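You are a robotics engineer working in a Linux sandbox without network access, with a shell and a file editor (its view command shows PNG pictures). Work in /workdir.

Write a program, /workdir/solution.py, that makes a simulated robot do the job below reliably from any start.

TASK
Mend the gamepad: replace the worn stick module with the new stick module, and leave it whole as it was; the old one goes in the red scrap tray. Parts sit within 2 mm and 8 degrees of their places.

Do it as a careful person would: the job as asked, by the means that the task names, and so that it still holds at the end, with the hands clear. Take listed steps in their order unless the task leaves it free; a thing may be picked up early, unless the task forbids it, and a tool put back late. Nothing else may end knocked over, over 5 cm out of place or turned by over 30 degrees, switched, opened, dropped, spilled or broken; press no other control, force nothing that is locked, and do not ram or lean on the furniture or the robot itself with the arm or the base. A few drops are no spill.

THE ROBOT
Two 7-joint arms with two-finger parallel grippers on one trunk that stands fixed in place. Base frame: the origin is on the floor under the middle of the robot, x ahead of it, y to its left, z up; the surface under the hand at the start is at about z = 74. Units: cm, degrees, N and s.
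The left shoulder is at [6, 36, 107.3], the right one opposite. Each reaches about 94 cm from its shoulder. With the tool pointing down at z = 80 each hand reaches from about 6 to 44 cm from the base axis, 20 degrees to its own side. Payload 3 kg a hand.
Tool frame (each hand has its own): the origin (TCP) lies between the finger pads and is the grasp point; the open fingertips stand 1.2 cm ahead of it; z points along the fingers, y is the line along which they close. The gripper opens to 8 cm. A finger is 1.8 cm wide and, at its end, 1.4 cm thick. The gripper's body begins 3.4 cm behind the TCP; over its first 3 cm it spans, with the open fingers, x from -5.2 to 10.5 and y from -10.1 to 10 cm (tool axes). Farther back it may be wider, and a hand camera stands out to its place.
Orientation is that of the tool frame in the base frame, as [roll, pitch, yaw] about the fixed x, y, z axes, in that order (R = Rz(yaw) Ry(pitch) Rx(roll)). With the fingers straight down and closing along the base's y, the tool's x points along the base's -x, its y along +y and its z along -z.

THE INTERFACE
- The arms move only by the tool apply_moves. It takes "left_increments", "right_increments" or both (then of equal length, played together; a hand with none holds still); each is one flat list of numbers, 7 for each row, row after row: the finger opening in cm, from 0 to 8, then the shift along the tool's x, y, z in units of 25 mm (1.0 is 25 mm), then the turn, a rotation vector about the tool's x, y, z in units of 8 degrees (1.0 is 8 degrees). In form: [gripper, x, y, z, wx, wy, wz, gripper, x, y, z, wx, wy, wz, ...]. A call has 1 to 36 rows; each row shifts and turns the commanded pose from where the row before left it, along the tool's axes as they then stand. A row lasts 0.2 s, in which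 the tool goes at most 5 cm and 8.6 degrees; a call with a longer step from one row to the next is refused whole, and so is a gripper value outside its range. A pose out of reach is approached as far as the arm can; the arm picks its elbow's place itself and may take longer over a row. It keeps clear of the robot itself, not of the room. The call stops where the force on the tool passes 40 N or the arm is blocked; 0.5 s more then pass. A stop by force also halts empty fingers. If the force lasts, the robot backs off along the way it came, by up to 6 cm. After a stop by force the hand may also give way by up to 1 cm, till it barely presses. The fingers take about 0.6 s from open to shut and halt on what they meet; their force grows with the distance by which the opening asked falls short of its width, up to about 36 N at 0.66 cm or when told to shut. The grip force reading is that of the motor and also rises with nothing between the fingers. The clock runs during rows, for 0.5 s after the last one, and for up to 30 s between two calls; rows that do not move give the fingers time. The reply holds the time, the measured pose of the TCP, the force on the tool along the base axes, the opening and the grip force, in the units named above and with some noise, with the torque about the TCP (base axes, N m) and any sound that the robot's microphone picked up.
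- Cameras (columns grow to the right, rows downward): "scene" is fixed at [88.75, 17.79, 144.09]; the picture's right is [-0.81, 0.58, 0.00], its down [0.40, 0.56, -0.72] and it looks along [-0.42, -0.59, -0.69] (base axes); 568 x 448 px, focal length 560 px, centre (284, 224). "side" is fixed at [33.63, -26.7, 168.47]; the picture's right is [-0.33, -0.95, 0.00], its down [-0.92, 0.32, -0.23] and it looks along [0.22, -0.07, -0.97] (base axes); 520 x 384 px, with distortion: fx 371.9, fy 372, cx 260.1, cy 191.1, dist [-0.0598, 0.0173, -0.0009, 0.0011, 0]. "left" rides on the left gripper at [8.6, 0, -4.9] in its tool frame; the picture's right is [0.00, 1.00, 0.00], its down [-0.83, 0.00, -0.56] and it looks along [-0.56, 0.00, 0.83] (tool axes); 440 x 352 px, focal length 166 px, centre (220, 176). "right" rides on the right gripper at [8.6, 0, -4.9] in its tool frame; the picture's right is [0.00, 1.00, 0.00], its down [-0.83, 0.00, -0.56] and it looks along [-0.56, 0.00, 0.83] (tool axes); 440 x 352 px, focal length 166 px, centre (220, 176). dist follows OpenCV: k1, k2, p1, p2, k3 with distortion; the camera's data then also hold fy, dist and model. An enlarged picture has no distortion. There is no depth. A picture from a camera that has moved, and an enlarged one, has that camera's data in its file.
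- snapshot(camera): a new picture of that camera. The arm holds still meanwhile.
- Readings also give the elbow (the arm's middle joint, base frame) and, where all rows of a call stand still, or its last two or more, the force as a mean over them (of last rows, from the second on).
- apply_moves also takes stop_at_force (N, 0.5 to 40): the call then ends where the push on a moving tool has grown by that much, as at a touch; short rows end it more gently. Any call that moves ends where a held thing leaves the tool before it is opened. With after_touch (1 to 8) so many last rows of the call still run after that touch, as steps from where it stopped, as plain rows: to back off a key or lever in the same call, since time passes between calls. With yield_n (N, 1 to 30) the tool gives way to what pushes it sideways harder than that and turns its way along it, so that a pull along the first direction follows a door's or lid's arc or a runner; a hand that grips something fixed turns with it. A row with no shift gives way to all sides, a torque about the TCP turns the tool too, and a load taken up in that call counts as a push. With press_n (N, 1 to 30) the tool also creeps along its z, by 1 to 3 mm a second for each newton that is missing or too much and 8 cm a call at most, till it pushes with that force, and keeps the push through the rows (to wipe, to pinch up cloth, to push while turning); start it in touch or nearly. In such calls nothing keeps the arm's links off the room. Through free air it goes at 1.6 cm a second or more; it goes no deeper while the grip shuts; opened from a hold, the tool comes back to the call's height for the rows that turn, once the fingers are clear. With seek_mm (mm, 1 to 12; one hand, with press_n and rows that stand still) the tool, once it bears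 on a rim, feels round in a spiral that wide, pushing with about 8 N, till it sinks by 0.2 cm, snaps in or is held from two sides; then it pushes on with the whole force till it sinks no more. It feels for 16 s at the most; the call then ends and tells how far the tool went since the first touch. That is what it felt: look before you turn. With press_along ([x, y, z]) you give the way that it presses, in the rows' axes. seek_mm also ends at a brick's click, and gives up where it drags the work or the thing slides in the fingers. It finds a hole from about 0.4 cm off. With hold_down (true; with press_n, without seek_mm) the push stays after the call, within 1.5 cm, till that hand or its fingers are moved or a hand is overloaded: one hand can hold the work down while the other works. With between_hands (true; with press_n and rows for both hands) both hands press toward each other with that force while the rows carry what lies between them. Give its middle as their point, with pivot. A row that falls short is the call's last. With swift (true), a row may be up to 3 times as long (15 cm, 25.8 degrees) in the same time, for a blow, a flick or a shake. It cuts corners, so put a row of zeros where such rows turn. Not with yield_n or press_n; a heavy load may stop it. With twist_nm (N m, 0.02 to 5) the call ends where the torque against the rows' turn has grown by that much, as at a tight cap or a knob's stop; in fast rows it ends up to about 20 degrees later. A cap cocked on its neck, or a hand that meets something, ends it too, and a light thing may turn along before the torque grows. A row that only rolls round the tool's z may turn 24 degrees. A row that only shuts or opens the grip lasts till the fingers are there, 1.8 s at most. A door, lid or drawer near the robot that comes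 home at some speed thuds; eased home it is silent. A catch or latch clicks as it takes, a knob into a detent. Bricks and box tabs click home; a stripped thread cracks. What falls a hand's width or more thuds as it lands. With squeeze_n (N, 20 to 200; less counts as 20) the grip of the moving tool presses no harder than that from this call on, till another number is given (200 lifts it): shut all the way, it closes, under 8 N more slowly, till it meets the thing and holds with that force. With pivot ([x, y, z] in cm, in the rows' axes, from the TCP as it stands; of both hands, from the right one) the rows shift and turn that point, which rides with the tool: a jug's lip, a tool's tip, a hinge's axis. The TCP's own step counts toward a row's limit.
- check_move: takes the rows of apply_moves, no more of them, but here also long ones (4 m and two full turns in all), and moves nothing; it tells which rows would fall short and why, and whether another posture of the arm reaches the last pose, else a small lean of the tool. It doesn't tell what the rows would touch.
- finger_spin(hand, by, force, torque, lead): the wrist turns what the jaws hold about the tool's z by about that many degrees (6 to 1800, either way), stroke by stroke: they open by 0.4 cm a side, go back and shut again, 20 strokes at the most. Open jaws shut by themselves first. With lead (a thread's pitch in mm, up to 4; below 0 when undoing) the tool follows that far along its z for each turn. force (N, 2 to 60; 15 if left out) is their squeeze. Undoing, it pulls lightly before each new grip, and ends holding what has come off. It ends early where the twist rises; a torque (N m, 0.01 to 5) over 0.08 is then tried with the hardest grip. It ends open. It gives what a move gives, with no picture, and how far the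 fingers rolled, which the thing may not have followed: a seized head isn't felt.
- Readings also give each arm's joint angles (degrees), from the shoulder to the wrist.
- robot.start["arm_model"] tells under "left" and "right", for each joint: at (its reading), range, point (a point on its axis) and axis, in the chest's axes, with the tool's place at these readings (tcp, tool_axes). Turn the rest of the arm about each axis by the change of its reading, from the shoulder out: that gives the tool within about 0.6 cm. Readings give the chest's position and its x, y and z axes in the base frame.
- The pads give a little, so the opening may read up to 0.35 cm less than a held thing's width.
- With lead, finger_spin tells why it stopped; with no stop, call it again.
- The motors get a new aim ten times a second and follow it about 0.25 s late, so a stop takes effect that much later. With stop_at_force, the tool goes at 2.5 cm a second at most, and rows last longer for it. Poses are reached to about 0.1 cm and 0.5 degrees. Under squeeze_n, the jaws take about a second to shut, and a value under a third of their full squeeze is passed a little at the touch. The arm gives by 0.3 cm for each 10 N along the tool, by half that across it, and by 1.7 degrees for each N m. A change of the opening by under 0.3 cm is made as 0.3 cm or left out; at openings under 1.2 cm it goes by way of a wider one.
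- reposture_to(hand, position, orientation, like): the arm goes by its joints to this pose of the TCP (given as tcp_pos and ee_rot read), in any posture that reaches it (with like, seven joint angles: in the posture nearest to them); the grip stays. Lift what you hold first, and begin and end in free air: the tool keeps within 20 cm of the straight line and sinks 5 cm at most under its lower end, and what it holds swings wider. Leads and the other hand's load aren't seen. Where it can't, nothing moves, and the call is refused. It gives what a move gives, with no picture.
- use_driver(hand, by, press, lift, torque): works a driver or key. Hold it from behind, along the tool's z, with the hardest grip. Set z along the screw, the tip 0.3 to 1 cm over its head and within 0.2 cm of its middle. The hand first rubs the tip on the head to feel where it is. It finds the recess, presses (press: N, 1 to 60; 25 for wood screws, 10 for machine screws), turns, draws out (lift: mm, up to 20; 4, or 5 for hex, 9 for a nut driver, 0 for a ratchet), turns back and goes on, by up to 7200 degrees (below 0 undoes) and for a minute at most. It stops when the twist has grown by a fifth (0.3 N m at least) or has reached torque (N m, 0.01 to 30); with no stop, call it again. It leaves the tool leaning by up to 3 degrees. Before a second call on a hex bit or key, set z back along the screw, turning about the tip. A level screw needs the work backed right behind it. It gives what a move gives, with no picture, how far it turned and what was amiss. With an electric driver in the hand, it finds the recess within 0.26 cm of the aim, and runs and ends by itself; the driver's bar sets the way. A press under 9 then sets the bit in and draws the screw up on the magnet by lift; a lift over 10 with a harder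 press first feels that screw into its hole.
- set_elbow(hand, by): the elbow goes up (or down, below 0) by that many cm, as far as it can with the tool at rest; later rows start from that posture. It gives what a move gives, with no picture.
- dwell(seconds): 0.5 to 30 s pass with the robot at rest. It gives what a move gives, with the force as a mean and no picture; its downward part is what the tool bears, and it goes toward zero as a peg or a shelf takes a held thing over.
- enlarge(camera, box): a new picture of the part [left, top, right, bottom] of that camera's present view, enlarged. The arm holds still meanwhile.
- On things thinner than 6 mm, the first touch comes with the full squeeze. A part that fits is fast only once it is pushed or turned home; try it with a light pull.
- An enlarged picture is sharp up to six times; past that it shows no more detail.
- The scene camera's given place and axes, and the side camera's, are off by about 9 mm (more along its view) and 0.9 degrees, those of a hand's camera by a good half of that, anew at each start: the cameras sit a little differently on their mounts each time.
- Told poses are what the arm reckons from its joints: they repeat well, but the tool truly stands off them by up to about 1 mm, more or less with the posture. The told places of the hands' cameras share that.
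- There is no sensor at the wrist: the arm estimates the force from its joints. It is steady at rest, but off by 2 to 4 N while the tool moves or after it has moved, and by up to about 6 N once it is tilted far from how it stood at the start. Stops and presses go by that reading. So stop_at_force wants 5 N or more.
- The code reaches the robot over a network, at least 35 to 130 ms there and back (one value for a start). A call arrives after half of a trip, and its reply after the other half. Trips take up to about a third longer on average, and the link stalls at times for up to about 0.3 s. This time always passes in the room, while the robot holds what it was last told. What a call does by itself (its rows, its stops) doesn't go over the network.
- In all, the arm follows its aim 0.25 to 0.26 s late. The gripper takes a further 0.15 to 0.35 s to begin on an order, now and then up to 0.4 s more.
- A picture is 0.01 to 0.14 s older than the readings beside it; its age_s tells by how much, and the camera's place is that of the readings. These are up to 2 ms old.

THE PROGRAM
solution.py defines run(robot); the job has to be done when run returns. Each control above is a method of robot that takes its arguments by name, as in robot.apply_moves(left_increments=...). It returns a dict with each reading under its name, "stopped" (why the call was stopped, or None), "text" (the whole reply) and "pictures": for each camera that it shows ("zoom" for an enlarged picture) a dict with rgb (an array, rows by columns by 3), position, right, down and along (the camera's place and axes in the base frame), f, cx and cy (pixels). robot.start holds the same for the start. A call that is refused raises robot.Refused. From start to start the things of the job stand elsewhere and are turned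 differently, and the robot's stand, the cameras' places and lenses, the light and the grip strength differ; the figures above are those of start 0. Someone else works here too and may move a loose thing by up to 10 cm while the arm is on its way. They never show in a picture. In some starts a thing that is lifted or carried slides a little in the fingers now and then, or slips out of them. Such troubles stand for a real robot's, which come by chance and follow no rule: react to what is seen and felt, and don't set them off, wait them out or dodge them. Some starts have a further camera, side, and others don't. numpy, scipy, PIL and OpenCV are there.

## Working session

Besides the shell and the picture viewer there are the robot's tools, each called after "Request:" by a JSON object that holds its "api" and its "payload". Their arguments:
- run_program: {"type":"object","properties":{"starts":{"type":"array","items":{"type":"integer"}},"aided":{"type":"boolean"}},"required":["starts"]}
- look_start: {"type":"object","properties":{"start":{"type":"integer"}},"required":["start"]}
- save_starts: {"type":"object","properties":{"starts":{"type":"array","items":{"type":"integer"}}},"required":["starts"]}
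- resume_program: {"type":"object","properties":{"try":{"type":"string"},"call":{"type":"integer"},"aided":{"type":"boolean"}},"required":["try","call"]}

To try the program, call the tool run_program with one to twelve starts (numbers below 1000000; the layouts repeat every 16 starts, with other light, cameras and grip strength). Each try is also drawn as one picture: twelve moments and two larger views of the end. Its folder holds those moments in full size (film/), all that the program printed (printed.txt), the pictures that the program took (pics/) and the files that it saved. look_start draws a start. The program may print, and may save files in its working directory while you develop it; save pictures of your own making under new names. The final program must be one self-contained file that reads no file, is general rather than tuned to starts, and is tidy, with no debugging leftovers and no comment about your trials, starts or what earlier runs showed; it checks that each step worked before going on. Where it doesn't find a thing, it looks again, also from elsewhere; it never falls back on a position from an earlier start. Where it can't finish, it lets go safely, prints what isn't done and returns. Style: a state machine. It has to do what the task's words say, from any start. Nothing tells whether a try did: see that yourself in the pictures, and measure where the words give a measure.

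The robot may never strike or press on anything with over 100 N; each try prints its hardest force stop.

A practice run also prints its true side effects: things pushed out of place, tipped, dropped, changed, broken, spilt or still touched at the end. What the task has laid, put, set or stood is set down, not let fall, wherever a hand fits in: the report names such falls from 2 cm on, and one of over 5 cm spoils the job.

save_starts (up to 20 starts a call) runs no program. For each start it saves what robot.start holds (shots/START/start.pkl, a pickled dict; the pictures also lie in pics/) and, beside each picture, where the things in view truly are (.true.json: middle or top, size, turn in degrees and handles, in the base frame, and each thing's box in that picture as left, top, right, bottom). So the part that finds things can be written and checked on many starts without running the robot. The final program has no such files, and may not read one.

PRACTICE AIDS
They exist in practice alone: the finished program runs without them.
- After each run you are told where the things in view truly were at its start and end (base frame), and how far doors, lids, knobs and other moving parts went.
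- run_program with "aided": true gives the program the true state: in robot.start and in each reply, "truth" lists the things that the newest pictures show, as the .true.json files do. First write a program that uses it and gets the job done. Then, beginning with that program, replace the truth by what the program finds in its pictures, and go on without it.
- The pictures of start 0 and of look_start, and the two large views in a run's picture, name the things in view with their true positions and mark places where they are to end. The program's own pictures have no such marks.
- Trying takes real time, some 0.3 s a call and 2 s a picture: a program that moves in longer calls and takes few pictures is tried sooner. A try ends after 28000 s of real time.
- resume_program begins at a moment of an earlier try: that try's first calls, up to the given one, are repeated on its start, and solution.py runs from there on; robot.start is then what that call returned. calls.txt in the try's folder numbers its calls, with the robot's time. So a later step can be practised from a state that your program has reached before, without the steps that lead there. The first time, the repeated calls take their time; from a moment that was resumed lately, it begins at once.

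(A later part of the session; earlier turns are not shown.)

Request:
{"api": "run_program", "payload": {"starts": [124,125,126,127,128,129,130,131,132,133,134,135], "aided": true}}

```text
start 124: the program ran to its end; ended at 1120 s after 774 calls; force stops 0; side effects: none; picture: runs/111_start124/film.png
truly, at the start (base frame, cm): gamepad shell middle [59.3, -24.1, 75.9], turned -97.0 degrees; stick module middle [48.1, -5.4, 76.0], turned -119.0 degrees; faceplate middle [61.3, -24.3, 76.8], turned -97.0 degrees; thumb cap middle [60.6, -22.3, 78.1], turned -97.0 degrees; thumb cap middle [60.2, -26.1, 78.1], turned -97.0 degrees; direction disc middle [62.4, -19.6, 77.7], turned -97.0 degrees; red scrap tray top [42.9, -28.2, 74.4], turned -121.0 degrees; wiring chart middle [79.4, 21.5, 92.8], turned -90.0 degrees; red scrap tray middle [42.9, -28.2, 75.0], turned 59.0 degrees; blue plug middle [47.4, 2.6, 74.6], turned -90.0 degrees; blue plug middle [47.4, 7.4, 74.6], turned -90.0 degrees; pink parts holder middle [48.1, -5.4, 74.5], turned -119.0 degrees; orange plug middle [47.4, 13.6, 74.5], turned -90.0 degrees; orange plug middle [47.4, 18.4, 74.5], turned -90.0 degrees; gamepad leaflet middle [80.2, -29.0, 87.3], turned -91.0 degrees; green plug middle [47.7, 24.6, 74.6], turned -90.0 degrees
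truly, at the end (base frame, cm): gamepad shell middle [59.2, -23.8, 75.9], turned -97.0 degrees; stick module middle [60.5, -22.0, 76.8], turned -97.0 degrees; faceplate middle [61.2, -24.0, 76.8], turned -97.0 degrees; thumb cap middle [60.5, -22.0, 78.1], turned -97.0 degrees; thumb cap middle [60.1, -25.8, 78.1], turned 10.0 degrees; direction disc middle [62.4, -19.3, 77.7], turned -98.0 degrees; worn stick module middle [42.8, -28.2, 75.8], turned -92.0 degrees; red scrap tray top [42.9, -28.2, 74.4], turned -121.0 degrees; gamepad leaflet middle [80.2, -29.0, 87.3], turned -91.0 degrees; red scrap tray middle [42.9, -28.2, 75.0], turned 59.0 degrees; pink parts holder middle [48.1, -5.4, 74.5], turned -119.0 degrees; green lead middle [36.2, 27.0, 74.3]; orange lead middle [36.2, 16.0, 74.3]; green plug middle [47.7, 29.4, 74.6], turned -90.0 degrees; green plug middle [47.7, 24.6, 74.6], turned -90.0 degrees; small spray bottle middle [44.0, 49.5, 79.3], turned -90.0 degrees
#114 FAULT right cap (45.79 -26.42 79.04 y-92.1 t0.3) pad (55.30 -27.41 74.03 y-92.0 t0.0)
#116 park: the right cap has slipped
#116 LOST right cap (60.38 -15.82 78.97 y-92.1 t0.3) pad (55.30 -27.41 74.03 y-92.0 t0.0)
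#428 FAULT faceplate (58.34 -29.40 79.09 y-135.3 t0.2) pad (55.19 -27.15 74.03 y-92.0 t0.0)
#430 fit: the faceplate has slipped
#430 LOST faceplate (56.43 -22.54 79.07 y-106.1 t0.1) pad (55.19 -27.15 74.03 y-92.0 t0.0)
end; elbow gap 16; cpu 44

start 125: the program ran to its end; ended at 1041 s after 724 calls; force stops 1, the hardest at 40 N; side effects: none; picture: runs/111_start125/film.png
truly, at the start (base frame, cm): gamepad shell middle [42.2, -33.7, 75.9], turned -98.0 degrees; stick module middle [44.3, -15.0, 76.0], turned -115.0 degrees; faceplate middle [44.2, -34.0, 76.8], turned -98.0 degrees; thumb cap middle [43.6, -32.0, 78.1], turned -98.0 degrees; thumb cap middle [43.1, -35.8, 78.1], turned -98.0 degrees; direction disc middle [45.4, -29.3, 77.7], turned -98.0 degrees; red scrap tray top [57.4, -23.0, 74.4], turned 83.0 degrees; blue plug middle [47.4, 2.6, 74.6], turned -90.0 degrees; pink parts holder middle [44.3, -15.0, 74.5], turned -115.0 degrees; blue plug middle [47.4, 7.4, 74.6], turned -90.0 degrees; blue lead middle [36.2, 5.0, 74.3]; orange plug middle [47.4, 13.6, 74.5], turned -90.0 degrees; red scrap tray middle [57.4, -23.0, 75.0], turned -97.0 degrees; orange plug middle [47.4, 18.4, 74.5], turned -90.0 degrees; orange lead middle [36.2, 16.0, 74.3]; green plug middle [47.7, 24.6, 74.6], turned -90.0 degrees
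truly, at the end (base frame, cm): gamepad shell middle [42.2, -33.5, 75.9], turned -99.0 degrees; stick module middle [43.6, -31.8, 76.8], turned -99.0 degrees; faceplate middle [44.2, -33.8, 76.8], turned -99.0 degrees; thumb cap middle [43.6, -31.8, 78.1], turned -99.0 degrees; thumb cap middle [43.0, -35.6, 78.1], turned -99.0 degrees; direction disc middle [45.5, -29.2, 77.7], turned -99.0 degrees; worn stick module middle [57.5, -22.9, 75.8], turned -89.0 degrees; red scrap tray top [57.4, -23.0, 74.4], turned 83.0 degrees; red scrap tray middle [57.4, -23.0, 75.0], turned -97.0 degrees; pink parts holder middle [44.3, -15.0, 74.5], turned -115.0 degrees; green lead middle [36.2, 27.0, 74.3]; lens brush middle [37.0, 49.0, 78.4], turned -90.0 degrees; orange lead middle [36.2, 16.0, 74.3]; green plug middle [47.7, 29.4, 74.6], turned -90.0 degrees; green plug middle [47.7, 24.6, 74.6], turned -90.0 degrees; small spray bottle middle [44.0, 49.5, 79.3], turned -90.0 degrees
#224 FAULT faceplate (44.17 -34.06 77.16 y-97.4 t0.1) pad (44.11 -34.02 74.02 y-97.4 t0.0)
#226 take_off: the faceplate has slipped
#226 LOST faceplate (44.10 -34.01 79.05 y-97.4 t0.1) pad (44.11 -34.02 74.02 y-97.4 t0.0)
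#370 FAULT worn module (43.56 -32.09 76.43 y-98.4 t0.2) pad (44.14 -34.05 74.02 y-98.4 t0.0)
#372 take_off: the worn module has slipped
#372 LOST worn module (43.50 -32.06 76.99 y-98.4 t0.3) pad (44.14 -34.05 74.02 y-98.4 t0.0)
#520 fit: the faceplate has shifted in the fingers
end; elbow gap 16; cpu 42

start 126: the program ran to its end; ended at 2555 s after 1828 calls; force stops 0; side effects: none; picture: runs/111_start126/film.png
truly, at the start (base frame, cm): gamepad shell middle [72.4, -28.4, 75.9], turned -89.0 degrees; stick module middle [63.0, -12.0, 76.0], turned -93.0 degrees; faceplate middle [74.4, -28.4, 76.8], turned -89.0 degrees; thumb cap middle [73.4, -26.5, 78.1], turned -89.0 degrees; thumb cap middle [73.5, -30.3, 78.1], turned -89.0 degrees; direction disc middle [74.9, -23.6, 77.7], turned -89.0 degrees; red scrap tray top [56.4, -23.2, 74.4], turned 159.0 degrees; blue plug middle [57.4, -2.4, 74.6], turned -90.0 degrees; blue plug middle [57.4, 2.4, 74.6], turned -90.0 degrees; blue lead middle [46.2, 0.0, 74.3]; orange plug middle [57.4, 8.6, 74.5], turned -90.0 degrees; pink parts holder middle [63.0, -12.0, 74.5], turned -93.0 degrees; orange lead middle [46.2, 11.0, 74.3]; orange plug middle [57.4, 13.4, 74.5], turned -90.0 degrees; red scrap tray middle [56.4, -23.2, 75.0], turned -21.0 degrees; green plug middle [57.7, 19.6, 74.6], turned -90.0 degrees
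truly, at the end (base frame, cm): gamepad shell middle [53.0, -38.5, 75.9], turned -92.0 degrees; stick module middle [54.2, -36.7, 76.8], turned -91.0 degrees; stick module middle [54.0, -40.5, 76.8], turned -92.0 degrees; faceplate middle [65.5, -32.4, 75.1], turned -89.0 degrees; thumb cap middle [46.6, -26.5, 74.9], turned -92.0 degrees; thumb cap middle [42.0, -40.8, 74.9], turned -92.0 degrees; direction disc middle [65.9, -26.1, 74.5], turned -92.0 degrees; worn stick module middle [56.3, -23.2, 75.8], turned -92.0 degrees; red scrap tray top [56.4, -23.2, 74.4], turned 159.0 degrees; red scrap tray middle [56.4, -23.2, 75.0], turned -21.0 degrees; gamepad leaflet middle [92.3, -31.8, 87.3], turned -88.0 degrees; pink parts holder middle [63.0, -12.0, 74.5], turned -94.0 degrees; blue plug middle [57.4, -2.4, 74.6], turned -90.0 degrees; lens brush middle [47.0, 44.0, 78.4], turned -90.0 degrees; green lead middle [46.2, 22.0, 74.3]; blue plug middle [57.4, 2.4, 74.6], turned -90.0 degrees
#383 take_up: the new module has been moved
#455 FAULT faceplate (55.32 -30.69 78.97 y-91.9 t0.0) pad (55.03 -38.73 74.05 y-92.0 t0.0)
#459 fit: the faceplate has shifted in the fingers
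#474 park: the faceplate has been moved
#505 take_stock: the direction disc is nowhere to be seen
#654 seek: the direction disc has not turned up
#797 seek: the direction disc has not turned up
#944 seek: the direction disc has not turned up
#1093 seek: the direction disc has not turned up
#1242 seek: the direction disc has not turned up
#1385 seek: the direction disc has not turned up
#1534 seek: the direction disc has not turned up
#1679 seek: the direction disc has not turned up
#1827 seek: the direction disc has not turned up
#1828 not done: the right cap is not on the pad
#1828 not done: the left cap is not on the pad
#1828 not done: the direction disc is not on the pad
#1828 not done: the faceplate is not on the pad
#1828 not done: the gamepad is not back in its place
end; elbow gap 19; cpu 67

start 127: the program ran to its end; ended at 1226 s after 849 calls; force stops 0; side effects: none; picture: runs/111_start127/film.png
truly, at the start (base frame, cm): gamepad shell middle [51.7, -30.5, 75.9], turned -117.0 degrees; stick module middle [57.0, -14.7, 76.0], turned -91.0 degrees; faceplate middle [53.4, -31.4, 76.8], turned -117.0 degrees; thumb cap middle [53.5, -29.3, 78.1], turned -117.0 degrees; thumb cap middle [51.8, -32.7, 78.1], turned -117.0 degrees; direction disc middle [56.2, -27.5, 77.7], turned -117.0 degrees; red scrap tray top [45.0, -9.5, 74.4], turned 90.0 degrees; blue plug middle [47.4, 2.6, 74.6], turned -90.0 degrees; red scrap tray middle [45.0, -9.5, 75.0], turned -90.0 degrees; blue plug middle [47.4, 7.4, 74.6], turned -90.0 degrees; pink parts holder middle [57.0, -14.7, 74.5], turned -91.0 degrees; orange plug middle [47.4, 13.6, 74.5], turned -90.0 degrees; blue lead middle [36.2, 5.0, 74.3]; orange plug middle [47.4,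 18.4, 74.5], turned -90.0 degrees; wiring chart middle [79.4, 21.5, 92.8], turned -90.0 degrees; orange lead middle [36.2, 16.0, 74.3]
truly, at the end (base frame, cm): gamepad shell middle [51.8, -30.4, 75.9], turned -118.0 degrees; stick module middle [53.7, -29.2, 76.8], turned -118.0 degrees; faceplate middle [53.6, -31.3, 76.8], turned -118.0 degrees; thumb cap middle [53.7, -29.2, 78.1], turned -128.0 degrees; thumb cap middle [51.9, -32.5, 78.1], turned -145.0 degrees; direction disc middle [56.3, -27.3, 77.7], turned -93.0 degrees; worn stick module middle [45.1, -9.4, 75.8], turned -123.0 degrees; red scrap tray top [45.0, -9.5, 74.4], turned 90.0 degrees; pink parts holder middle [57.0, -14.7, 74.5], turned -91.0 degrees; gamepad leaflet middle [81.3, -29.8, 87.3], turned -93.0 degrees; green lead middle [36.2, 27.0, 74.3]; red scrap tray middle [45.0, -9.5, 75.0], turned -90.0 degrees; lens brush middle [37.0, 49.0, 78.4], turned -90.0 degrees; orange lead middle [36.2, 16.0, 74.3]; green plug middle [47.7, 29.4, 74.6], turned -90.0 degrees; green plug middle [47.7, 24.6, 74.6], turned -90.0 degrees
#414 FAULT faceplate (53.30 -25.02 78.99 y-91.4 t0.0) pad (53.12 -33.05 73.99 y-91.4 t0.0)
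#416 fit: the faceplate has slipped
#416 LOST faceplate (53.20 -33.06 78.98 y-91.3 t0.1) pad (53.12 -33.05 73.99 y-91.4 t0.0)
#534 FAULT faceplate (53.24 -33.04 78.58 y-91.0 t0.4) pad (53.15 -33.06 73.99 y-91.3 t0.0)
#536 fit: the faceplate has slipped
#536 LOST faceplate (53.09 -33.11 78.57 y-91.5 t0.1) pad (53.15 -33.06 73.99 y-91.3 t0.0)
end; elbow gap 15; cpu 48

start 128: the program ran to its end; ended at 1024 s after 740 calls; force stops 0; side effects: none; picture: runs/111_start128/film.png
truly, at the start (base frame, cm): gamepad shell middle [48.5, -26.6, 75.9], turned -104.0 degrees; stick module middle [60.9, -18.2, 76.0], turned -112.0 degrees; faceplate middle [50.5, -27.1, 76.8], turned -104.0 degrees; thumb cap middle [50.0, -25.0, 78.1], turned -104.0 degrees; thumb cap middle [49.1, -28.7, 78.1], turned -104.0 degrees; direction disc middle [52.2, -22.6, 77.7], turned -104.0 degrees; red scrap tray top [65.8, -31.8, 74.4], turned 56.0 degrees; wiring chart middle [84.4, 16.5, 92.8], turned -90.0 degrees; blue plug middle [52.4, -2.4, 74.6], turned -90.0 degrees; blue plug middle [52.4, 2.4, 74.6], turned -90.0 degrees; orange plug middle [52.4, 8.6, 74.5], turned -90.0 degrees; pink parts holder middle [60.9, -18.2, 74.5], turned -112.0 degrees; orange plug middle [52.4, 13.4, 74.5], turned -90.0 degrees; blue lead middle [41.2, 0.0, 74.3]; green plug middle [52.7, 19.6, 74.6], turned -90.0 degrees; orange lead middle [41.2, 11.0, 74.3]
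truly, at the end (base frame, cm): gamepad shell middle [48.5, -26.5, 75.9], turned -104.0 degrees; stick module middle [50.0, -24.9, 76.8], turned -104.0 degrees; faceplate middle [50.4, -27.0, 76.8], turned -105.0 degrees; thumb cap middle [50.0, -24.9, 78.1], turned -104.0 degrees; thumb cap middle [49.1, -28.6, 78.1], turned -61.0 degrees; direction disc middle [52.2, -22.5, 77.7], turned -105.0 degrees; worn stick module middle [65.8, -31.9, 75.8], turned 147.0 degrees; red scrap tray top [65.8, -31.8, 74.4], turned 56.0 degrees; pink parts holder middle [60.9, -18.2, 74.5], turned -112.0 degrees; red scrap tray middle [65.8, -31.8, 75.0], turned -124.0 degrees; lens brush middle [42.0, 44.0, 78.4], turned -90.0 degrees; blue plug middle [52.4, -2.4, 74.6], turned -90.0 degrees; green lead middle [41.2, 22.0, 74.3]; gamepad leaflet middle [84.6, -31.9, 87.3], turned -94.0 degrees; small spray bottle middle [49.0, 44.5, 79.3], turned -90.0 degrees; blue lead middle [41.2, 0.0, 74.3]
#123 FAULT right cap (49.56 -30.49 78.25 y-91.9 t0.1) pad (50.53 -28.62 74.03 y-91.9 t0.0)
#125 take_off: the right cap has slipped
#125 LOST right cap (49.56 -30.48 79.06 y-91.9 t0.1) pad (50.53 -28.62 74.03 y-91.9 t0.0)
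#606 FAULT right cap (39.16 -27.36 75.18 y-60.0 t0.0) pad (50.46 -28.48 74.03 y-92.6 t0.0)
#608 fit: the right cap has slipped
#608 LOST right cap (39.16 -27.29 79.00 y-60.0 t0.0) pad (50.46 -28.48 74.03 y-92.6 t0.0)
end; elbow gap 20; cpu 40

start 129: the program ran to its end; ended at 1091 s after 786 calls; force stops 0; side effects: none; picture: runs/111_start129/film.png
truly, at the start (base frame, cm): gamepad shell middle [57.9, -29.5, 75.9], turned -93.0 degrees; stick module middle [74.2, -14.2, 76.0], turned -85.0 degrees; faceplate middle [59.9, -29.6, 76.8], turned -93.0 degrees; thumb cap middle [59.1, -27.7, 78.1], turned -93.0 degrees; thumb cap middle [58.9, -31.4, 78.1], turned -93.0 degrees; direction disc middle [60.8, -24.8, 77.7], turned -93.0 degrees; red scrap tray top [55.0, -9.5, 74.4], turned 90.0 degrees; red scrap tray middle [55.0, -9.5, 75.0], turned -90.0 degrees; blue plug middle [57.4, 2.6, 74.6], turned -90.0 degrees; blue plug middle [57.4, 7.4, 74.6], turned -90.0 degrees; pink parts holder middle [74.2, -14.2, 74.5], turned -85.0 degrees; blue lead middle [46.2, 5.0, 74.3]; orange plug middle [57.4, 13.6, 74.5], turned -90.0 degrees; orange plug middle [57.4, 18.4, 74.5], turned -90.0 degrees; orange lead middle [46.2, 16.0, 74.3]; wiring chart middle [89.4, 21.5, 92.8], turned -90.0 degrees
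truly, at the end (base frame, cm): gamepad shell middle [57.9, -29.7, 75.9], turned -94.0 degrees; stick module middle [59.1, -27.9, 76.8], turned -94.0 degrees; faceplate middle [59.9, -29.8, 76.8], turned -94.0 degrees; thumb cap middle [59.1, -27.9, 78.1], turned -94.0 degrees; thumb cap middle [58.8, -31.6, 78.1], turned -95.0 degrees; direction disc middle [60.8, -25.1, 77.7], turned -38.0 degrees; worn stick module middle [55.1, -9.4, 75.8], turned -124.0 degrees; red scrap tray top [55.0, -9.5, 74.4], turned 90.0 degrees; red scrap tray middle [55.0, -9.5, 75.0], turned -90.0 degrees; pink parts holder middle [74.2, -14.2, 74.5], turned -85.0 degrees; gamepad leaflet middle [90.8, -28.9, 87.3], turned -98.0 degrees; green lead middle [46.2, 27.0, 74.3]; lens brush middle [47.0, 49.0, 78.4], turned -90.0 degrees; orange lead middle [46.2, 16.0, 74.3]; blue plug middle [57.4, 2.6, 74.6], turned -90.0 degrees; small spray bottle middle [54.0, 49.5, 79.3], turned -90.0 degrees
#112 take_off: the left cap did not come off
#201 FAULT direction disc (60.63 -24.86 78.67 y-92.9 t1.0) pad (59.86 -29.67 74.05 y-92.9 t0.0)
#203 park: the direction disc has slipped
#203 LOST direction disc (66.66 -21.29 78.62 y-92.8 t0.1) pad (59.86 -29.67 74.05 y-92.9 t0.0)
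#524 FAULT faceplate (59.72 -29.54 78.71 y-94.4 t0.2) pad (59.78 -29.64 74.05 y-94.3 t0.0)
#526 fit: the faceplate has slipped
#526 LOST faceplate (59.80 -29.70 78.60 y-94.5 t0.1) pad (59.78 -29.64 74.05 y-94.3 t0.0)
end; elbow gap 16; cpu 43

start 130: the program ran to its end; ended at 973 s after 686 calls; force stops 0; side effects: none; picture: runs/111_start130/film.png
truly, at the start (base frame, cm): gamepad shell middle [60.4, -31.9, 75.9], turned -108.0 degrees; stick module middle [64.2, -17.3, 76.0], turned -109.0 degrees; faceplate middle [62.3, -32.5, 76.8], turned -108.0 degrees; thumb cap middle [62.1, -30.4, 78.1], turned -108.0 degrees; thumb cap middle [60.8, -34.0, 78.1], turned -108.0 degrees; direction disc middle [64.4, -28.1, 77.7], turned -108.0 degrees; red scrap tray top [52.0, -13.0, 74.4], turned 16.0 degrees; blue plug middle [52.4, 2.6, 74.6], turned -90.0 degrees; pink parts holder middle [64.2, -17.3, 74.5], turned -109.0 degrees; red scrap tray middle [52.0, -13.0, 75.0], turned -164.0 degrees; blue plug middle [52.4, 7.4, 74.6], turned -90.0 degrees; orange plug middle [52.4, 13.6, 74.5], turned -90.0 degrees; wiring chart middle [84.4, 21.5, 92.8], turned -90.0 degrees; blue lead middle [41.2, 5.0, 74.3]; orange plug middle [52.4, 18.4, 74.5], turned -90.0 degrees; gamepad leaflet middle [86.9, -27.4, 87.3], turned -94.0 degrees
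truly, at the end (base frame, cm): gamepad shell middle [60.6, -31.9, 75.9], turned -108.0 degrees; stick module middle [62.2, -30.4, 76.8], turned -108.0 degrees; faceplate middle [62.5, -32.5, 76.8], turned -108.0 degrees; thumb cap middle [62.2, -30.4, 78.1], turned -108.0 degrees; thumb cap middle [61.0, -34.0, 78.1], turned -108.0 degrees; direction disc middle [64.5, -28.1, 77.7], turned -109.0 degrees; worn stick module middle [52.2, -12.9, 75.8], turned -92.0 degrees; red scrap tray top [52.0, -13.0, 74.4], turned 16.0 degrees; pink parts holder middle [64.2, -17.3, 74.5], turned -109.0 degrees; gamepad leaflet middle [86.9, -27.4, 87.3], turned -94.0 degrees; red scrap tray middle [52.0, -13.0, 75.0], turned -164.0 degrees; green lead middle [41.2, 27.0, 74.3]; orange lead middle [41.2, 16.0, 74.3]; small spray bottle middle [49.0, 49.5, 79.3], turned -90.0 degrees; green plug middle [52.7, 29.4, 74.6], turned -90.0 degrees; green plug middle [52.7, 24.6, 74.6], turned -90.0 degrees
#368 FAULT new module (64.21 -17.20 74.66 y-109.3 t0.0) pad (54.94 -32.40 74.06 y-92.0 t0.0)
#370 take_up: the new module has slipped
#370 LOST new module (64.19 -17.20 75.88 y-109.3 t0.0) pad (54.94 -32.40 74.06 y-92.0 t0.0)
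#442 FAULT faceplate (65.45 -32.57 75.31 y-91.9 t0.1) pad (55.03 -32.25 74.06 y-92.2 t0.0)
#444 fit: the faceplate has slipped
#444 LOST faceplate (65.37 -32.55 78.99 y-91.9 t0.0) pad (55.03 -32.25 74.06 y-92.2 t0.0)
end; elbow gap 17; cpu 38

start 131: the program ran to its end; ended at 987 s after 708 calls; force stops 0; side effects: none; picture: runs/111_start131/film.png
truly, at the start (base frame, cm): gamepad shell middle [67.4, -40.4, 75.9], turned -100.0 degrees; stick module middle [71.1, -18.0, 76.0], turned -96.0 degrees; faceplate middle [69.4, -40.7, 76.8], turned -100.0 degrees; thumb cap middle [68.8, -38.7, 78.1], turned -100.0 degrees; thumb cap middle [68.2, -42.4, 78.1], turned -100.0 degrees; direction disc middle [70.8, -36.1, 77.7], turned -100.0 degrees; red scrap tray top [59.5, -19.1, 74.4], turned -149.0 degrees; blue lead middle [51.2, 0.0, 74.3]; blue plug middle [62.4, -2.4, 74.6], turned -90.0 degrees; red scrap tray middle [59.5, -19.1, 75.0], turned 31.0 degrees; blue plug middle [62.4, 2.4, 74.6], turned -90.0 degrees; orange lead middle [51.2, 11.0, 74.3]; orange plug middle [62.4, 8.6, 74.5], turned -90.0 degrees; pink parts holder middle [71.1, -18.0, 74.5], turned -96.0 degrees; orange plug middle [62.4, 13.4, 74.5], turned -90.0 degrees; green lead middle [51.2, 22.0, 74.3]
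truly, at the end (base frame, cm): gamepad shell middle [67.2, -40.7, 75.9], turned -100.0 degrees; stick module middle [68.6, -39.0, 76.8], turned -100.0 degrees; faceplate middle [69.1, -41.0, 76.8], turned -101.0 degrees; thumb cap middle [68.6, -39.0, 78.1], turned -101.0 degrees; thumb cap middle [67.9, -42.8, 78.1], turned -100.0 degrees; direction disc middle [70.6, -36.4, 77.7], turned -101.0 degrees; worn stick module middle [59.6, -19.0, 75.8], turned -101.0 degrees; red scrap tray top [59.5, -19.1, 74.4], turned -149.0 degrees; gamepad leaflet middle [87.5, -35.8, 87.3], turned -91.0 degrees; red scrap tray middle [59.5, -19.1, 75.0], turned 31.0 degrees; pink parts holder middle [71.1, -18.0, 74.5], turned -96.0 degrees; green lead middle [51.2, 22.0, 74.3]; orange lead middle [51.2, 11.0, 74.3]
#113 FAULT right cap (56.10 -37.86 79.08 y-99.6 t0.1) pad (57.27 -36.23 74.02 y-99.6 t0.0)
#115 park: the right cap has slipped
#115 LOST right cap (47.16 -34.83 79.07 y-54.9 t0.1) pad (57.27 -36.23 74.02 y-99.6 t0.0)
#330 FAULT worn module (56.74 -34.27 76.34 y-99.6 t0.1) pad (57.24 -36.28 74.02 y-99.6 t0.0)
#332 take_off: the worn module has slipped
#332 LOST worn module (56.70 -34.27 77.07 y-99.6 t0.1) pad (57.24 -36.28 74.02 y-99.6 t0.0)
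end; elbow gap 20; cpu 39

start 132: the program ran to its end; ended at 1628 s after 1098 calls; force stops 0; side effects: none; picture: runs/111_start132/film.png
truly, at the start (base frame, cm): gamepad shell middle [49.1, -36.5, 75.9], turned -90.0 degrees; stick module middle [55.1, -14.4, 76.0], turned -103.0 degrees; faceplate middle [51.1, -36.5, 76.8], turned -90.0 degrees; thumb cap middle [50.2, -34.6, 78.1], turned -90.0 degrees; thumb cap middle [50.2, -38.4, 78.1], turned -90.0 degrees; direction disc middle [51.7, -31.7, 77.7], turned -90.0 degrees; red scrap tray top [45.0, -9.5, 74.4], turned 90.0 degrees; blue plug middle [47.4, 2.6, 74.6], turned -90.0 degrees; red scrap tray middle [45.0, -9.5, 75.0], turned -90.0 degrees; blue plug middle [47.4, 7.4, 74.6], turned -90.0 degrees; pink parts holder middle [55.1, -14.4, 74.5], turned -103.0 degrees; blue lead middle [36.2, 5.0, 74.3]; orange plug middle [47.4, 13.6, 74.5], turned -90.0 degrees; orange plug middle [47.4, 18.4, 74.5], turned -90.0 degrees; orange lead middle [36.2, 16.0, 74.3]; green plug middle [47.7, 24.6, 74.6], turned -90.0 degrees
truly, at the end (base frame, cm): gamepad shell middle [49.1, -36.3, 75.9], turned -90.0 degrees; stick module middle [50.2, -34.4, 76.8], turned -90.0 degrees; stick module middle [50.1, -38.2, 76.8], turned -90.0 degrees; faceplate middle [61.5, -26.0, 74.6], turned -60.0 degrees; thumb cap middle [41.3, -36.0, 74.9], turned -90.0 degrees; thumb cap middle [59.2, -36.8, 74.9], turned -135.0 degrees; direction disc middle [50.2, -24.3, 74.4], turned -90.0 degrees; worn stick module middle [45.0, -9.4, 75.8], turned -120.0 degrees; red scrap tray top [45.0, -9.5, 74.4], turned 90.0 degrees; gamepad leaflet middle [82.1, -28.2, 87.3], turned -97.0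 degrees; pink parts holder middle [55.1, -14.4, 74.5], turned -103.0 degrees; red scrap tray middle [45.0, -9.5, 75.0], turned -90.0 degrees; green lead middle [36.2, 27.0, 74.3]; orange lead middle [36.2, 16.0, 74.3]; green plug middle [47.7, 29.4, 74.6], turned -90.0 degrees; green plug middle [47.7, 24.6, 74.6], turned -90.0 degrees
#339 fit: the new module has shifted in the fingers
#419 take_up: the faceplate has slipped
#419 LOST faceplate (37.43 -21.53 75.19 y0.4 t0.0) pad (51.05 -36.35 74.03 y-89.9 t0.0)
#498 fit: the faceplate has slipped
#498 LOST faceplate (51.08 -36.32 77.39 y-90.0 t0.2) pad (51.06 -36.36 74.03 y-90.0 t0.0)
#610 drag: the faceplate was not felt
#667 drag: the faceplate was not felt
#726 drag: the faceplate was not felt
#761 drag: the hand has no room at the faceplate
#810 drag: the faceplate was not felt
#868 drag: the faceplate was not felt
#925 drag: the faceplate was not felt
#980 drag: the faceplate was not felt
#1038 drag: the faceplate was not felt
#1097 drag: the faceplate was not felt
#1098 not done: the right cap is not on the pad
#1098 not done: the left cap is not on the pad
#1098 not done: the direction disc is not on the pad
#1098 not done: the faceplate is not on the pad
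end; elbow gap 14; cpu 108

start 133: the program ran to its end; ended at 923 s after 647 calls; force stops 0; side effects: none; picture: runs/111_start133/film.png
truly, at the start (base frame, cm): gamepad shell middle [68.8, -41.3, 75.9], turned -117.0 degrees; stick module middle [77.6, -25.7, 76.0], turned -71.0 degrees; faceplate middle [70.6, -42.3, 76.8], turned -117.0 degrees; thumb cap middle [70.6, -40.1, 78.1], turned -117.0 degrees; thumb cap middle [68.9, -43.5, 78.1], turned -117.0 degrees; direction disc middle [73.3, -38.2, 77.7], turned -117.0 degrees; red scrap tray top [56.0, -24.2, 74.4], turned 54.0 degrees; blue lead middle [51.2, 0.0, 74.3]; blue plug middle [62.4, -2.4, 74.6], turned -90.0 degrees; blue plug middle [62.4, 2.4, 74.6], turned -90.0 degrees; red scrap tray middle [56.0, -24.2, 75.0], turned -126.0 degrees; orange lead middle [51.2, 11.0, 74.3]; orange plug middle [62.4, 8.6, 74.5], turned -90.0 degrees; orange plug middle [62.4, 13.4, 74.5], turned -90.0 degrees; green plug middle [62.7, 19.6, 74.6], turned -90.0 degrees; green lead middle [51.2, 22.0, 74.3]
truly, at the end (base frame, cm): gamepad shell middle [68.7, -42.0, 75.9], turned -118.0 degrees; stick module middle [70.5, -40.9, 76.8], turned -118.0 degrees; faceplate middle [70.4, -43.0, 76.8], turned -118.0 degrees; thumb cap middle [70.5, -40.9, 78.1], turned -118.0 degrees; thumb cap middle [68.7, -44.2, 78.1], turned -118.0 degrees; direction disc middle [73.2, -39.0, 77.7], turned -118.0 degrees; worn stick module middle [56.0, -24.3, 75.8], turned -92.0 degrees; red scrap tray top [56.0, -24.2, 74.4], turned 54.0 degrees; gamepad leaflet middle [95.2, -33.9, 87.3], turned -98.0 degrees; pink parts holder middle [77.6, -25.7, 74.5], turned -71.0 degrees; red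 scrap tray middle [56.0, -24.2, 75.0], turned -126.0 degrees; lens brush middle [52.0, 44.0, 78.4], turned -90.0 degrees; green lead middle [51.2, 22.0, 74.3]; small spray bottle middle [59.0, 44.5, 79.3], turned -90.0 degrees; orange lead middle [51.2, 11.0, 74.3]
#302 FAULT worn module (50.23 -38.92 76.39 y-92.3 t0.1) pad (51.00 -40.79 74.03 y-92.2 t0.0)
#304 take_off: the worn module has slipped
#304 LOST worn module (50.15 -38.86 77.11 y-92.2 t0.4) pad (51.00 -40.79 74.03 y-92.2 t0.0)
end; elbow gap 20; cpu 36

start 134: the program ran to its end; ended at 900 s after 657 calls; force stops 0; side effects: none; picture: runs/111_start134/film.png
truly, at the start (base frame, cm): gamepad shell middle [50.8, -35.6, 75.9], turned -84.0 degrees; stick module middle [47.8, -9.2, 76.0], turned -75.0 degrees; faceplate middle [52.8, -35.4, 76.8], turned -84.0 degrees; thumb cap middle [51.7, -33.6, 78.1], turned -84.0 degrees; thumb cap middle [52.1, -37.3, 78.1], turned -84.0 degrees; direction disc middle [52.9, -30.5, 77.7], turned -84.0 degrees; red scrap tray top [53.4, -19.7, 74.4], turned -55.0 degrees; blue plug middle [47.4, 2.6, 74.6], turned -90.0 degrees; blue plug middle [47.4, 7.4, 74.6], turned -90.0 degrees; pink parts holder middle [47.8, -9.2, 74.5], turned -75.0 degrees; orange plug middle [47.4, 13.6, 74.5], turned -90.0 degrees; blue lead middle [36.2, 5.0, 74.3]; red scrap tray middle [53.4, -19.7, 75.0], turned 125.0 degrees; orange plug middle [47.4, 18.4, 74.5], turned -90.0 degrees; wiring chart middle [79.4, 21.5, 92.8], turned -90.0 degrees; orange lead middle [36.2, 16.0, 74.3]
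truly, at the end (base frame, cm): gamepad shell middle [50.0, -35.4, 75.9], turned -84.0 degrees; stick module middle [50.9, -33.4, 76.8], turned -84.0 degrees; faceplate middle [52.0, -35.2, 76.8], turned -85.0 degrees; thumb cap middle [50.9, -33.4, 78.1], turned -84.0 degrees; thumb cap middle [51.3, -37.2, 78.1], turned 77.0 degrees; direction disc middle [52.2, -30.4, 77.7], turned -85.0 degrees; worn stick module middle [53.3, -19.5, 75.8], turned -84.0 degrees; red scrap tray top [53.4, -19.7, 74.4], turned -55.0 degrees; red scrap tray middle [53.4, -19.7, 75.0], turned 125.0 degrees; green lead middle [36.2, 27.0, 74.3]; gamepad leaflet middle [80.4, -24.6, 87.3], turned -83.0 degrees; lens brush middle [37.0, 49.0, 78.4], turned -90.0 degrees; pink parts holder middle [47.8, -9.2, 74.5], turned -75.0 degrees; orange lead middle [36.2, 16.0, 74.3]; green plug middle [47.7, 29.4, 74.6], turned -90.0 degrees; small spray bottle middle [44.0, 49.5, 79.3], turned -90.0 degrees
#86 FAULT right cap (52.17 -37.28 78.25 y-83.6 t0.1) pad (52.83 -35.34 74.05 y-83.6 t0.0)
#88 take_off: the right cap has slipped
#88 LOST right cap (52.15 -37.33 79.14 y-83.6 t0.1) pad (52.83 -35.34 74.05 y-83.6 t0.0)
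end; elbow gap 16; cpu 36

start 135: the program ran to its end; ended at 1130 s after 798 calls; force stops 0; side effects: none; picture: runs/111_start135/film.png
truly, at the start (base frame, cm): gamepad shell middle [60.2, -38.6, 75.9], turned -46.0 degrees; stick module middle [66.5, -18.1, 76.0], turned -96.0 degrees; faceplate middle [61.7, -37.2, 76.8], turned -46.0 degrees; thumb cap middle [59.7, -36.4, 78.1], turned -46.0 degrees; thumb cap middle [62.3, -39.2, 78.1], turned -46.0 degrees; direction disc middle [58.8, -33.3, 77.7], turned -46.0 degrees; red scrap tray top [57.4, -15.4, 74.4], turned 92.0 degrees; blue plug middle [57.4, -2.6, 74.6], turned -90.0 degrees; blue plug middle [57.5, -7.4, 74.6], turned -90.0 degrees; orange plug middle [57.4, 3.6, 74.5], turned -90.0 degrees; red scrap tray middle [57.4, -15.4, 75.0], turned -88.0 degrees; orange plug middle [57.4, 8.4, 74.5], turned -90.0 degrees; blue lead middle [46.2, -5.0, 74.3]; pink parts holder middle [66.5, -18.1, 74.5], turned -96.0 degrees; orange lead middle [46.2, 6.0, 74.3]; green plug middle [57.7, 14.6, 74.6], turned -90.0 degrees
truly, at the end (base frame, cm): gamepad shell middle [60.4, -38.8, 75.9], turned -47.0 degrees; stick module middle [59.9, -36.7, 76.8], turned -137.0 degrees; faceplate middle [61.9, -37.5, 76.8], turned -47.0 degrees; thumb cap middle [59.9, -36.7, 78.1], turned -47.0 degrees; thumb cap middle [62.5, -39.5, 78.1], turned -47.0 degrees; direction disc middle [59.0, -33.5, 77.7], turned -47.0 degrees; worn stick module middle [57.4, -15.5, 75.8], turned -154.0 degrees; red scrap tray top [57.4, -15.4, 74.4], turned 92.0 degrees; gamepad leaflet middle [87.6, -38.3, 87.3], turned -97.0 degrees; pink parts holder middle [66.5, -18.1, 74.5], turned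 -96.0 degrees; red scrap tray middle [57.4, -15.4, 75.0], turned -88.0 degrees; lens brush middle [47.0, 39.0, 78.4], turned -90.0 degrees; small spray bottle middle [54.0, 39.5, 79.3], turned -90.0 degrees; green lead middle [46.2, 17.0, 74.3]; blue plug middle [57.5, -7.4, 74.6], turned -90.0 degrees; blue plug middle [57.4, -2.6, 74.6], turned -90.0 degrees
#348 FAULT new module (66.52 -18.01 78.91 y-95.5 t0.2) pad (58.53 -35.83 74.05 y-92.5 t0.0)
#350 park: the new module has slipped
#350 LOST new module (61.56 -26.41 78.88 y-95.5 t0.7) pad (58.53 -35.83 74.05 y-92.5 t0.0)
#501 FAULT faceplate (58.59 -35.73 78.64 y-93.1 t0.1) pad (58.55 -35.77 74.05 y-93.2 t0.0)
#503 fit: the faceplate has slipped
#503 LOST faceplate (58.57 -35.78 78.64 y-93.6 t0.2) pad (58.55 -35.77 74.05 y-93.2 t0.0)
end; elbow gap 23; cpu 47
```

```bash
cd /workdir; L=$(grep -n "fit: the faceplate has slipped" runs/111_start132/log.txt | tail -1 | cut -d: -f1); awk -v L=$L 'NR>=L-8' runs/111_start132/log.txt | grep -v " fit \(gamepad\|holder\|scrap\|right\|left\|direction\)" | head -48 | cut -c1-200
```

```text
   blobs [ 37.39 -21.7   76.07]
   f55 LOCATE faceplate [[ 37.39 -21.7   76.07]] (37.48 -21.57 74.00 y0.6 t0.5) 0.88 T[ 0. -0. -0.] y0.0 t0 cpu 2
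> take_up faceplate #466 t663 elb 14
   f56 fit faceplate (37.46 -21.54 74.03 y0.4 t0.0) d [-0.01  0.03  0.  ] [ 0.   0.  -0.1] facep 0.99 all 0.99 T[ 0.  -0.1 -0.1] y0.0 t0 
> fit faceplate #481 t685 elb 14
   f58 HAND faceplate (51.03 -36.37 79.11 y-90.0 t0.5) d [ 0.   -0.04 -0.  ] [-0.1 -0.4 -0.1] facep 0.91 all 0.91 T[-0.   0.1  0.1] y-90.0 t0 
   #498 r [51.05, -36.84, 78.78] [-179.6, 0.6, -90.1] F [-1.0, 1.6, 0.3] w 1.38 E [ 24 -34 134]  {} stopped in row 11 (right hand): the held thing left the tool
fit: the faceplate has slipped
LOST faceplate (51.08 -36.32 77.39 y-90.0 t0.2) pad (51.06 -36.36 74.03 y-90.0 t0.0)
> recover faceplate #498 t704 elb 14
> take_stock faceplate #501 t710 elb 14
> seek faceplate #501 t710 elb 14
   blobs [ 48.79 -55.73  76.64] [ 71.88 -33.01  76.93] [ 51.23 -36.11  76.55]
   blobs [ 51.21 -36.03  76.43]
   f71 LOCATE faceplate [[ 51.21 -36.03  76.43]] (51.02 -36.36 76.33 y-90.3 t0.1) 1.00 T[-0.   0.1  0.1] y-90.0 t0 cpu 3
> rescue faceplate #532 t752 elb 14
   GRIP [  1  15  -2 146   1  19 -92] faceplate hand (51.02 -36.86 77.73 y89.7 t0.1) rel (0.50 0.00 1.40 y180.0 t0.0) w 5.35 spare -0.30
   #549 r [61.81, -26.37, 75.43] [-180.0, 0.0, -60.0] F [-0.1, 1.5, -0.3] w 5.36 E [ 31 -31 128]  {} stopped in row 14 (right hand): TOUCH
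> seek faceplate #551 t788 elb 14
   blobs [ 77.6  -22.57  76.79] [ 61.31 -25.92  76.26] [ 79.87 -33.33  75.33]
   blobs [ 61.04 -25.74  75.96] [ 69.75 -29.77  77.32]
   f84 LOCATE faceplate [[ 61.04 -25.74  75.96]
 [ 69.75 -29.77  77.32]] (61.38 -25.98 74.44 y-61.4 t11.7) 0.61 T[ 0.  -0.1 -0.4] y-60.0 t0 cpu 3
   blobs [ 61.12 -25.78  75.95] [ 69.96 -30.05  77.19]
   f91 LOCATE faceplate [[ 61.12 -25.78  75.95]
 [ 69.96 -30.05  77.19]] (61.44 -25.98 74.35 y-61.1 t11.4) 0.67 T[-0.  -0.1 -0.4] y-60.0 t0 cpu 3
> rescue faceplate #605 t864 elb 14
> drag faceplate #605 t864 elb 14
drag: the faceplate was not felt
> recover faceplate #610 t880 elb 14
> take_stock faceplate #612 t883 elb 14
> seek faceplate #612 t883 elb 14
   blobs [ 77.49 -22.44  76.79] [ 61.3  -25.91  76.28] [ 79.78 -33.33  75.4 ]
   blobs [ 61.09 -25.76  75.96] [ 69.77 -29.86  77.27]
   f104 LOCATE faceplate [[ 61.09 -25.76  75.96]
 [ 69.77 -29.86  77.27]] (61.42 -25.96 74.39 y-61.0 t11.7) 0.65 T[-0.  -0.1 -0.4] y-60.0 t0 cpu 3
   blobs [ 61.08 -25.76  75.96] [ 69.88 -29.92  77.24]
   f111 LOCATE faceplate [[ 61.08 -25.76  75.96]
 [ 69.88 -29.92  77.24]] (61.41 -25.99 74.43 y-61.2 t11.7) 0.64 T[-0.  -0.1 -0.4] y-60.0 t0 cpu 3
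> rescue faceplate #663 t954 elb 14
> drag faceplate #663 t954 elb 14
drag: the faceplate was not felt
> recover faceplate #667 t968 elb 14
> take_stock faceplate #669 t972 elb 14
> seek faceplate #669 t972 elb 14
   blobs [ 77.52 -22.64  76.8 ] [ 61.27 -25.9   76.26] [ 79.9  -33.27  75.31]
   blobs [ 61.08 -25.77  75.96] [ 69.76 -29.71  77.27]
   f124 LOCATE faceplate [[ 61.08 -25.77  75.96]
```

```bash
cd /workdir; L=$(grep -n "FAULT face" runs/111_start126/log.txt | tail -1 | cut -d: -f1); awk -v L=$L 'NR>=L-3' runs/111_start126/log.txt | head -24 | cut -c1-200; echo; grep -n -B8 -A6 "HARD" runs/111_start125/log.txt | cut -c1-220
```

```text
   f41 fit faceplate (64.96 -39.02 74.05 y-91.9 t0.0) d [-0.05  0.01  0.  ] [0.  0.  0.2] facep 0.99 all 0.99 T[-0.1  0.1 -0.1] y-92.0 t0 
> fit faceplate #451 t680 elb 20
   f42 fit gamepad (55.03 -38.73 74.05 y-92.0 t0.0) d [0.01 0.04 0.  ] [ 0.  0. -0.] old m 1.00 new m 1.00 gamep 1.00 all 1.00 T[-0.   0.2  1. ] y-92.0 t0 
FAULT faceplate (55.32 -30.69 78.97 y-91.9 t0.0) pad (55.03 -38.73 74.05 y-92.0 t0.0)
   f43 HAND faceplate (54.97 -38.83 78.98 y-92.9 t3.7) d [ 0.09 -0.02 -0.03] [-0.  -3.7 -0.5] facep 0.26 all 0.26 T[ 0.1  6.2 -1.4] y-91.0 t13 
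   f44 HAND faceplate (55.04 -38.76 78.86 y-93.3 t4.2) d [ 0.02  0.04 -0.15] [ 0.7 -4.2 -0.9] facep 0.27 all 0.27 T[ 0.1  6.1 -1.3] y-91.0 t13 
   f45 HAND faceplate (55.02 -38.45 78.24 y-92.3 t0.7) d [-0.29  0.01 -0.27] [0.3 0.7 0.1] facep 0.24 all 0.24 T[ 0.1  5.9 -0.7] y-91.0 t13 
   f46 HAND faceplate (55.01 -39.02 78.66 y-91.7 t1.3) d [-0.22  0.03 -0.15] [ 0.3 -1.3  0.7] facep 0.21 all 0.21 T[ 0.1  6.4 -1.1] y-91.0 t13 
   f47 HAND faceplate (55.04 -38.00 78.49 y-93.1 t3.4) d [-0.24  0.01 -0.32] [ 0.3 -3.4 -0.7] facep 0.25 all 0.25 T[ 0.1  5.4 -0.9] y-91.0 t13 
fit: the faceplate has shifted in the fingers
> recover faceplate #459 t690 elb 20
> park faceplate #461 t694 elb 20
   f48 HAND faceplate (55.06 -38.68 81.67 y-92.8 t0.2) d [-0.   -0.01 -0.  ] [-0.  -0.1 -0.4] facep 0.19 all 0.19 T[ 0.   6.1 -1.4] y-91.0 t13 
   f49 HAND faceplate (55.08 -38.43 81.19 y-92.8 t2.2) d [-0.25  0.   -0.48] [ 0.2 -2.2 -0.4] facep 0.25 all 0.25 T[ 0.   5.8 -0.9] y-91.0 t13 
   f50 HAND faceplate (55.09 -38.31 80.72 y-92.8 t1.9) d [-0.38  0.01 -0.45] [ 0.3  1.9 -0.4] facep 0.25 all 0.25 T[ 0.   5.7 -0.4] y-91.0 t13 
   f51 HAND faceplate (55.04 -38.91 80.92 y-92.8 t2.4) d [-0.27 -0.01 -0.55] [ 0.1  2.4 -0.4] facep 0.21 all 0.21 T[ 0.1  6.3 -0.6] y-91.0 t13 
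   f52 HAND faceplate (55.09 -38.24 81.06 y-92.8 t1.5) d [ 0.06  0.   -0.41] [ 0.2 -1.5 -0.4] facep 0.26 all 0.26 T[ 0.   5.6 -0.8] y-91.0 t13 
   #466 r [65.52, -39.21, 75.69] [179.6, -0.4, -91.9] F [-0.7, -0.3, 1.3] w 5.28 E [ 32 -34 127]  {} stopped in row 11 (right hand): TOUCH
   f53 fit faceplate (65.54 -36.81 74.05 y-87.8 t0.0) d [-1.91 -0.07  0.  ] [0.  0.  4.1] facep 0.18 all 0.18 T[-0.   4.4  0.4] y-89.0 t4 
   f54 fit faceplate (65.60 -35.10 74.05 y-90.4 t0.0) d [-1.16 -0.    0.  ] [ 0.   0.  -0.4] facep 0.34 all 0.34 T[-0.1  2.7  0.4] y-89.0 t4 
   f55 fit faceplate (65.62 -32.24 74.05 y-90.3 t0.0) d [-0.3   0.05  0.  ] [ 0.   0.  -0.3] facep 0.58 all 0.58 T[-0.1 -0.2  0.4] y-89.0 t4 
park: the faceplate has been moved
> recover faceplate #474 t712 elb 20
> take_stock faceplate #476 t716 elb 20
```

```bash
cd /workdir; grep -n "stopped" runs/111_start125/log.txt | grep -v TOUCH | cut -c1-300; grep -n -A6 "FAULT" runs/111_start125/log.txt | cut -c1-200; sed -n '222,228p;368,374p' runs/111_start125/calls.txt | tr '\n' ';'
```

```text
3:   #23 r [37.99, -20.04, 75.22] [-180.0, -0.1, 179.8] F [-0.7, 0.1, -0.6] w 2.03 E [ 23 -28 134]  {} stopped in row 11 (right hand): the force on the tool passed its limit at 40 N (the readings are from after the stop)
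135:   #481 r [43.61, -31.93, 77.62] [179.8, -0.2, -98.6] F [-1.9, 1.9, 0.0] w 1.89 E [ 22 -33 136]  {'press_n': 8.0, 'seek_mm': 3.0} the right tool went since the first touch: [0.12, 0.25, -0.49] | heard: snap | stopped in row 3 (right hand): it sank and bears again, or is held from two sides
49:FAULT faceplate (44.17 -34.06 77.16 y-97.4 t0.1) pad (44.11 -34.02 74.02 y-97.4 t0.0)
50-take_off: the faceplate has slipped
51-LOST faceplate (44.10 -34.01 79.05 y-97.4 t0.1) pad (44.11 -34.02 74.02 y-97.4 t0.0)
52-> recover faceplate #226 t332 elb 17
53-> take_stock faceplate #230 t339 elb 17
54-> seek faceplate #230 t339 elb 17
55-   f21 fit gamepad (43.99 -33.99 74.02 y-98.7 t0.0) d [-0.01 -0.12  0.  ] [ 0.   0.  -1.3] gamep 0.64 all 0.64 T[ 0.2 -0.   1. ] y-98.0 t0 
--
98:FAULT worn module (43.56 -32.09 76.43 y-98.4 t0.2) pad (44.14 -34.05 74.02 y-98.4 t0.0)
99-take_off: the worn module has slipped
100-LOST worn module (43.50 -32.06 76.99 y-98.4 t0.3) pad (44.14 -34.05 74.02 y-98.4 t0.0)
101-> recover worn module #372 t549 elb 16
102-> take_stock worn module #375 t556 elb 16
103-> seek worn module #375 t556 elb 16
104-   f49 fit scrap tray (57.41 -23.11 74.02 y-97.0 t0.0) d [0.22 0.1  0.  ] [0. 0. 0.] scrap 0.89 all 0.89 T[-0.   0.1  0.1] y-97.0 t0 
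222 321.9 s apply_moves;223 323.3 s apply_moves;224 327.1 s apply_moves;225 329.5 s apply_moves;226 332.1 s apply_moves;227 334.3 s dwell;228 336.9 s apply_moves;368 540.8 s apply_moves;369 544.6 s apply_moves;370 545.4 s apply_moves;371 547.2 s apply_moves;372 549.4 s apply_moves;373 551.6 s dwell;374 554.0 s apply_moves;
```

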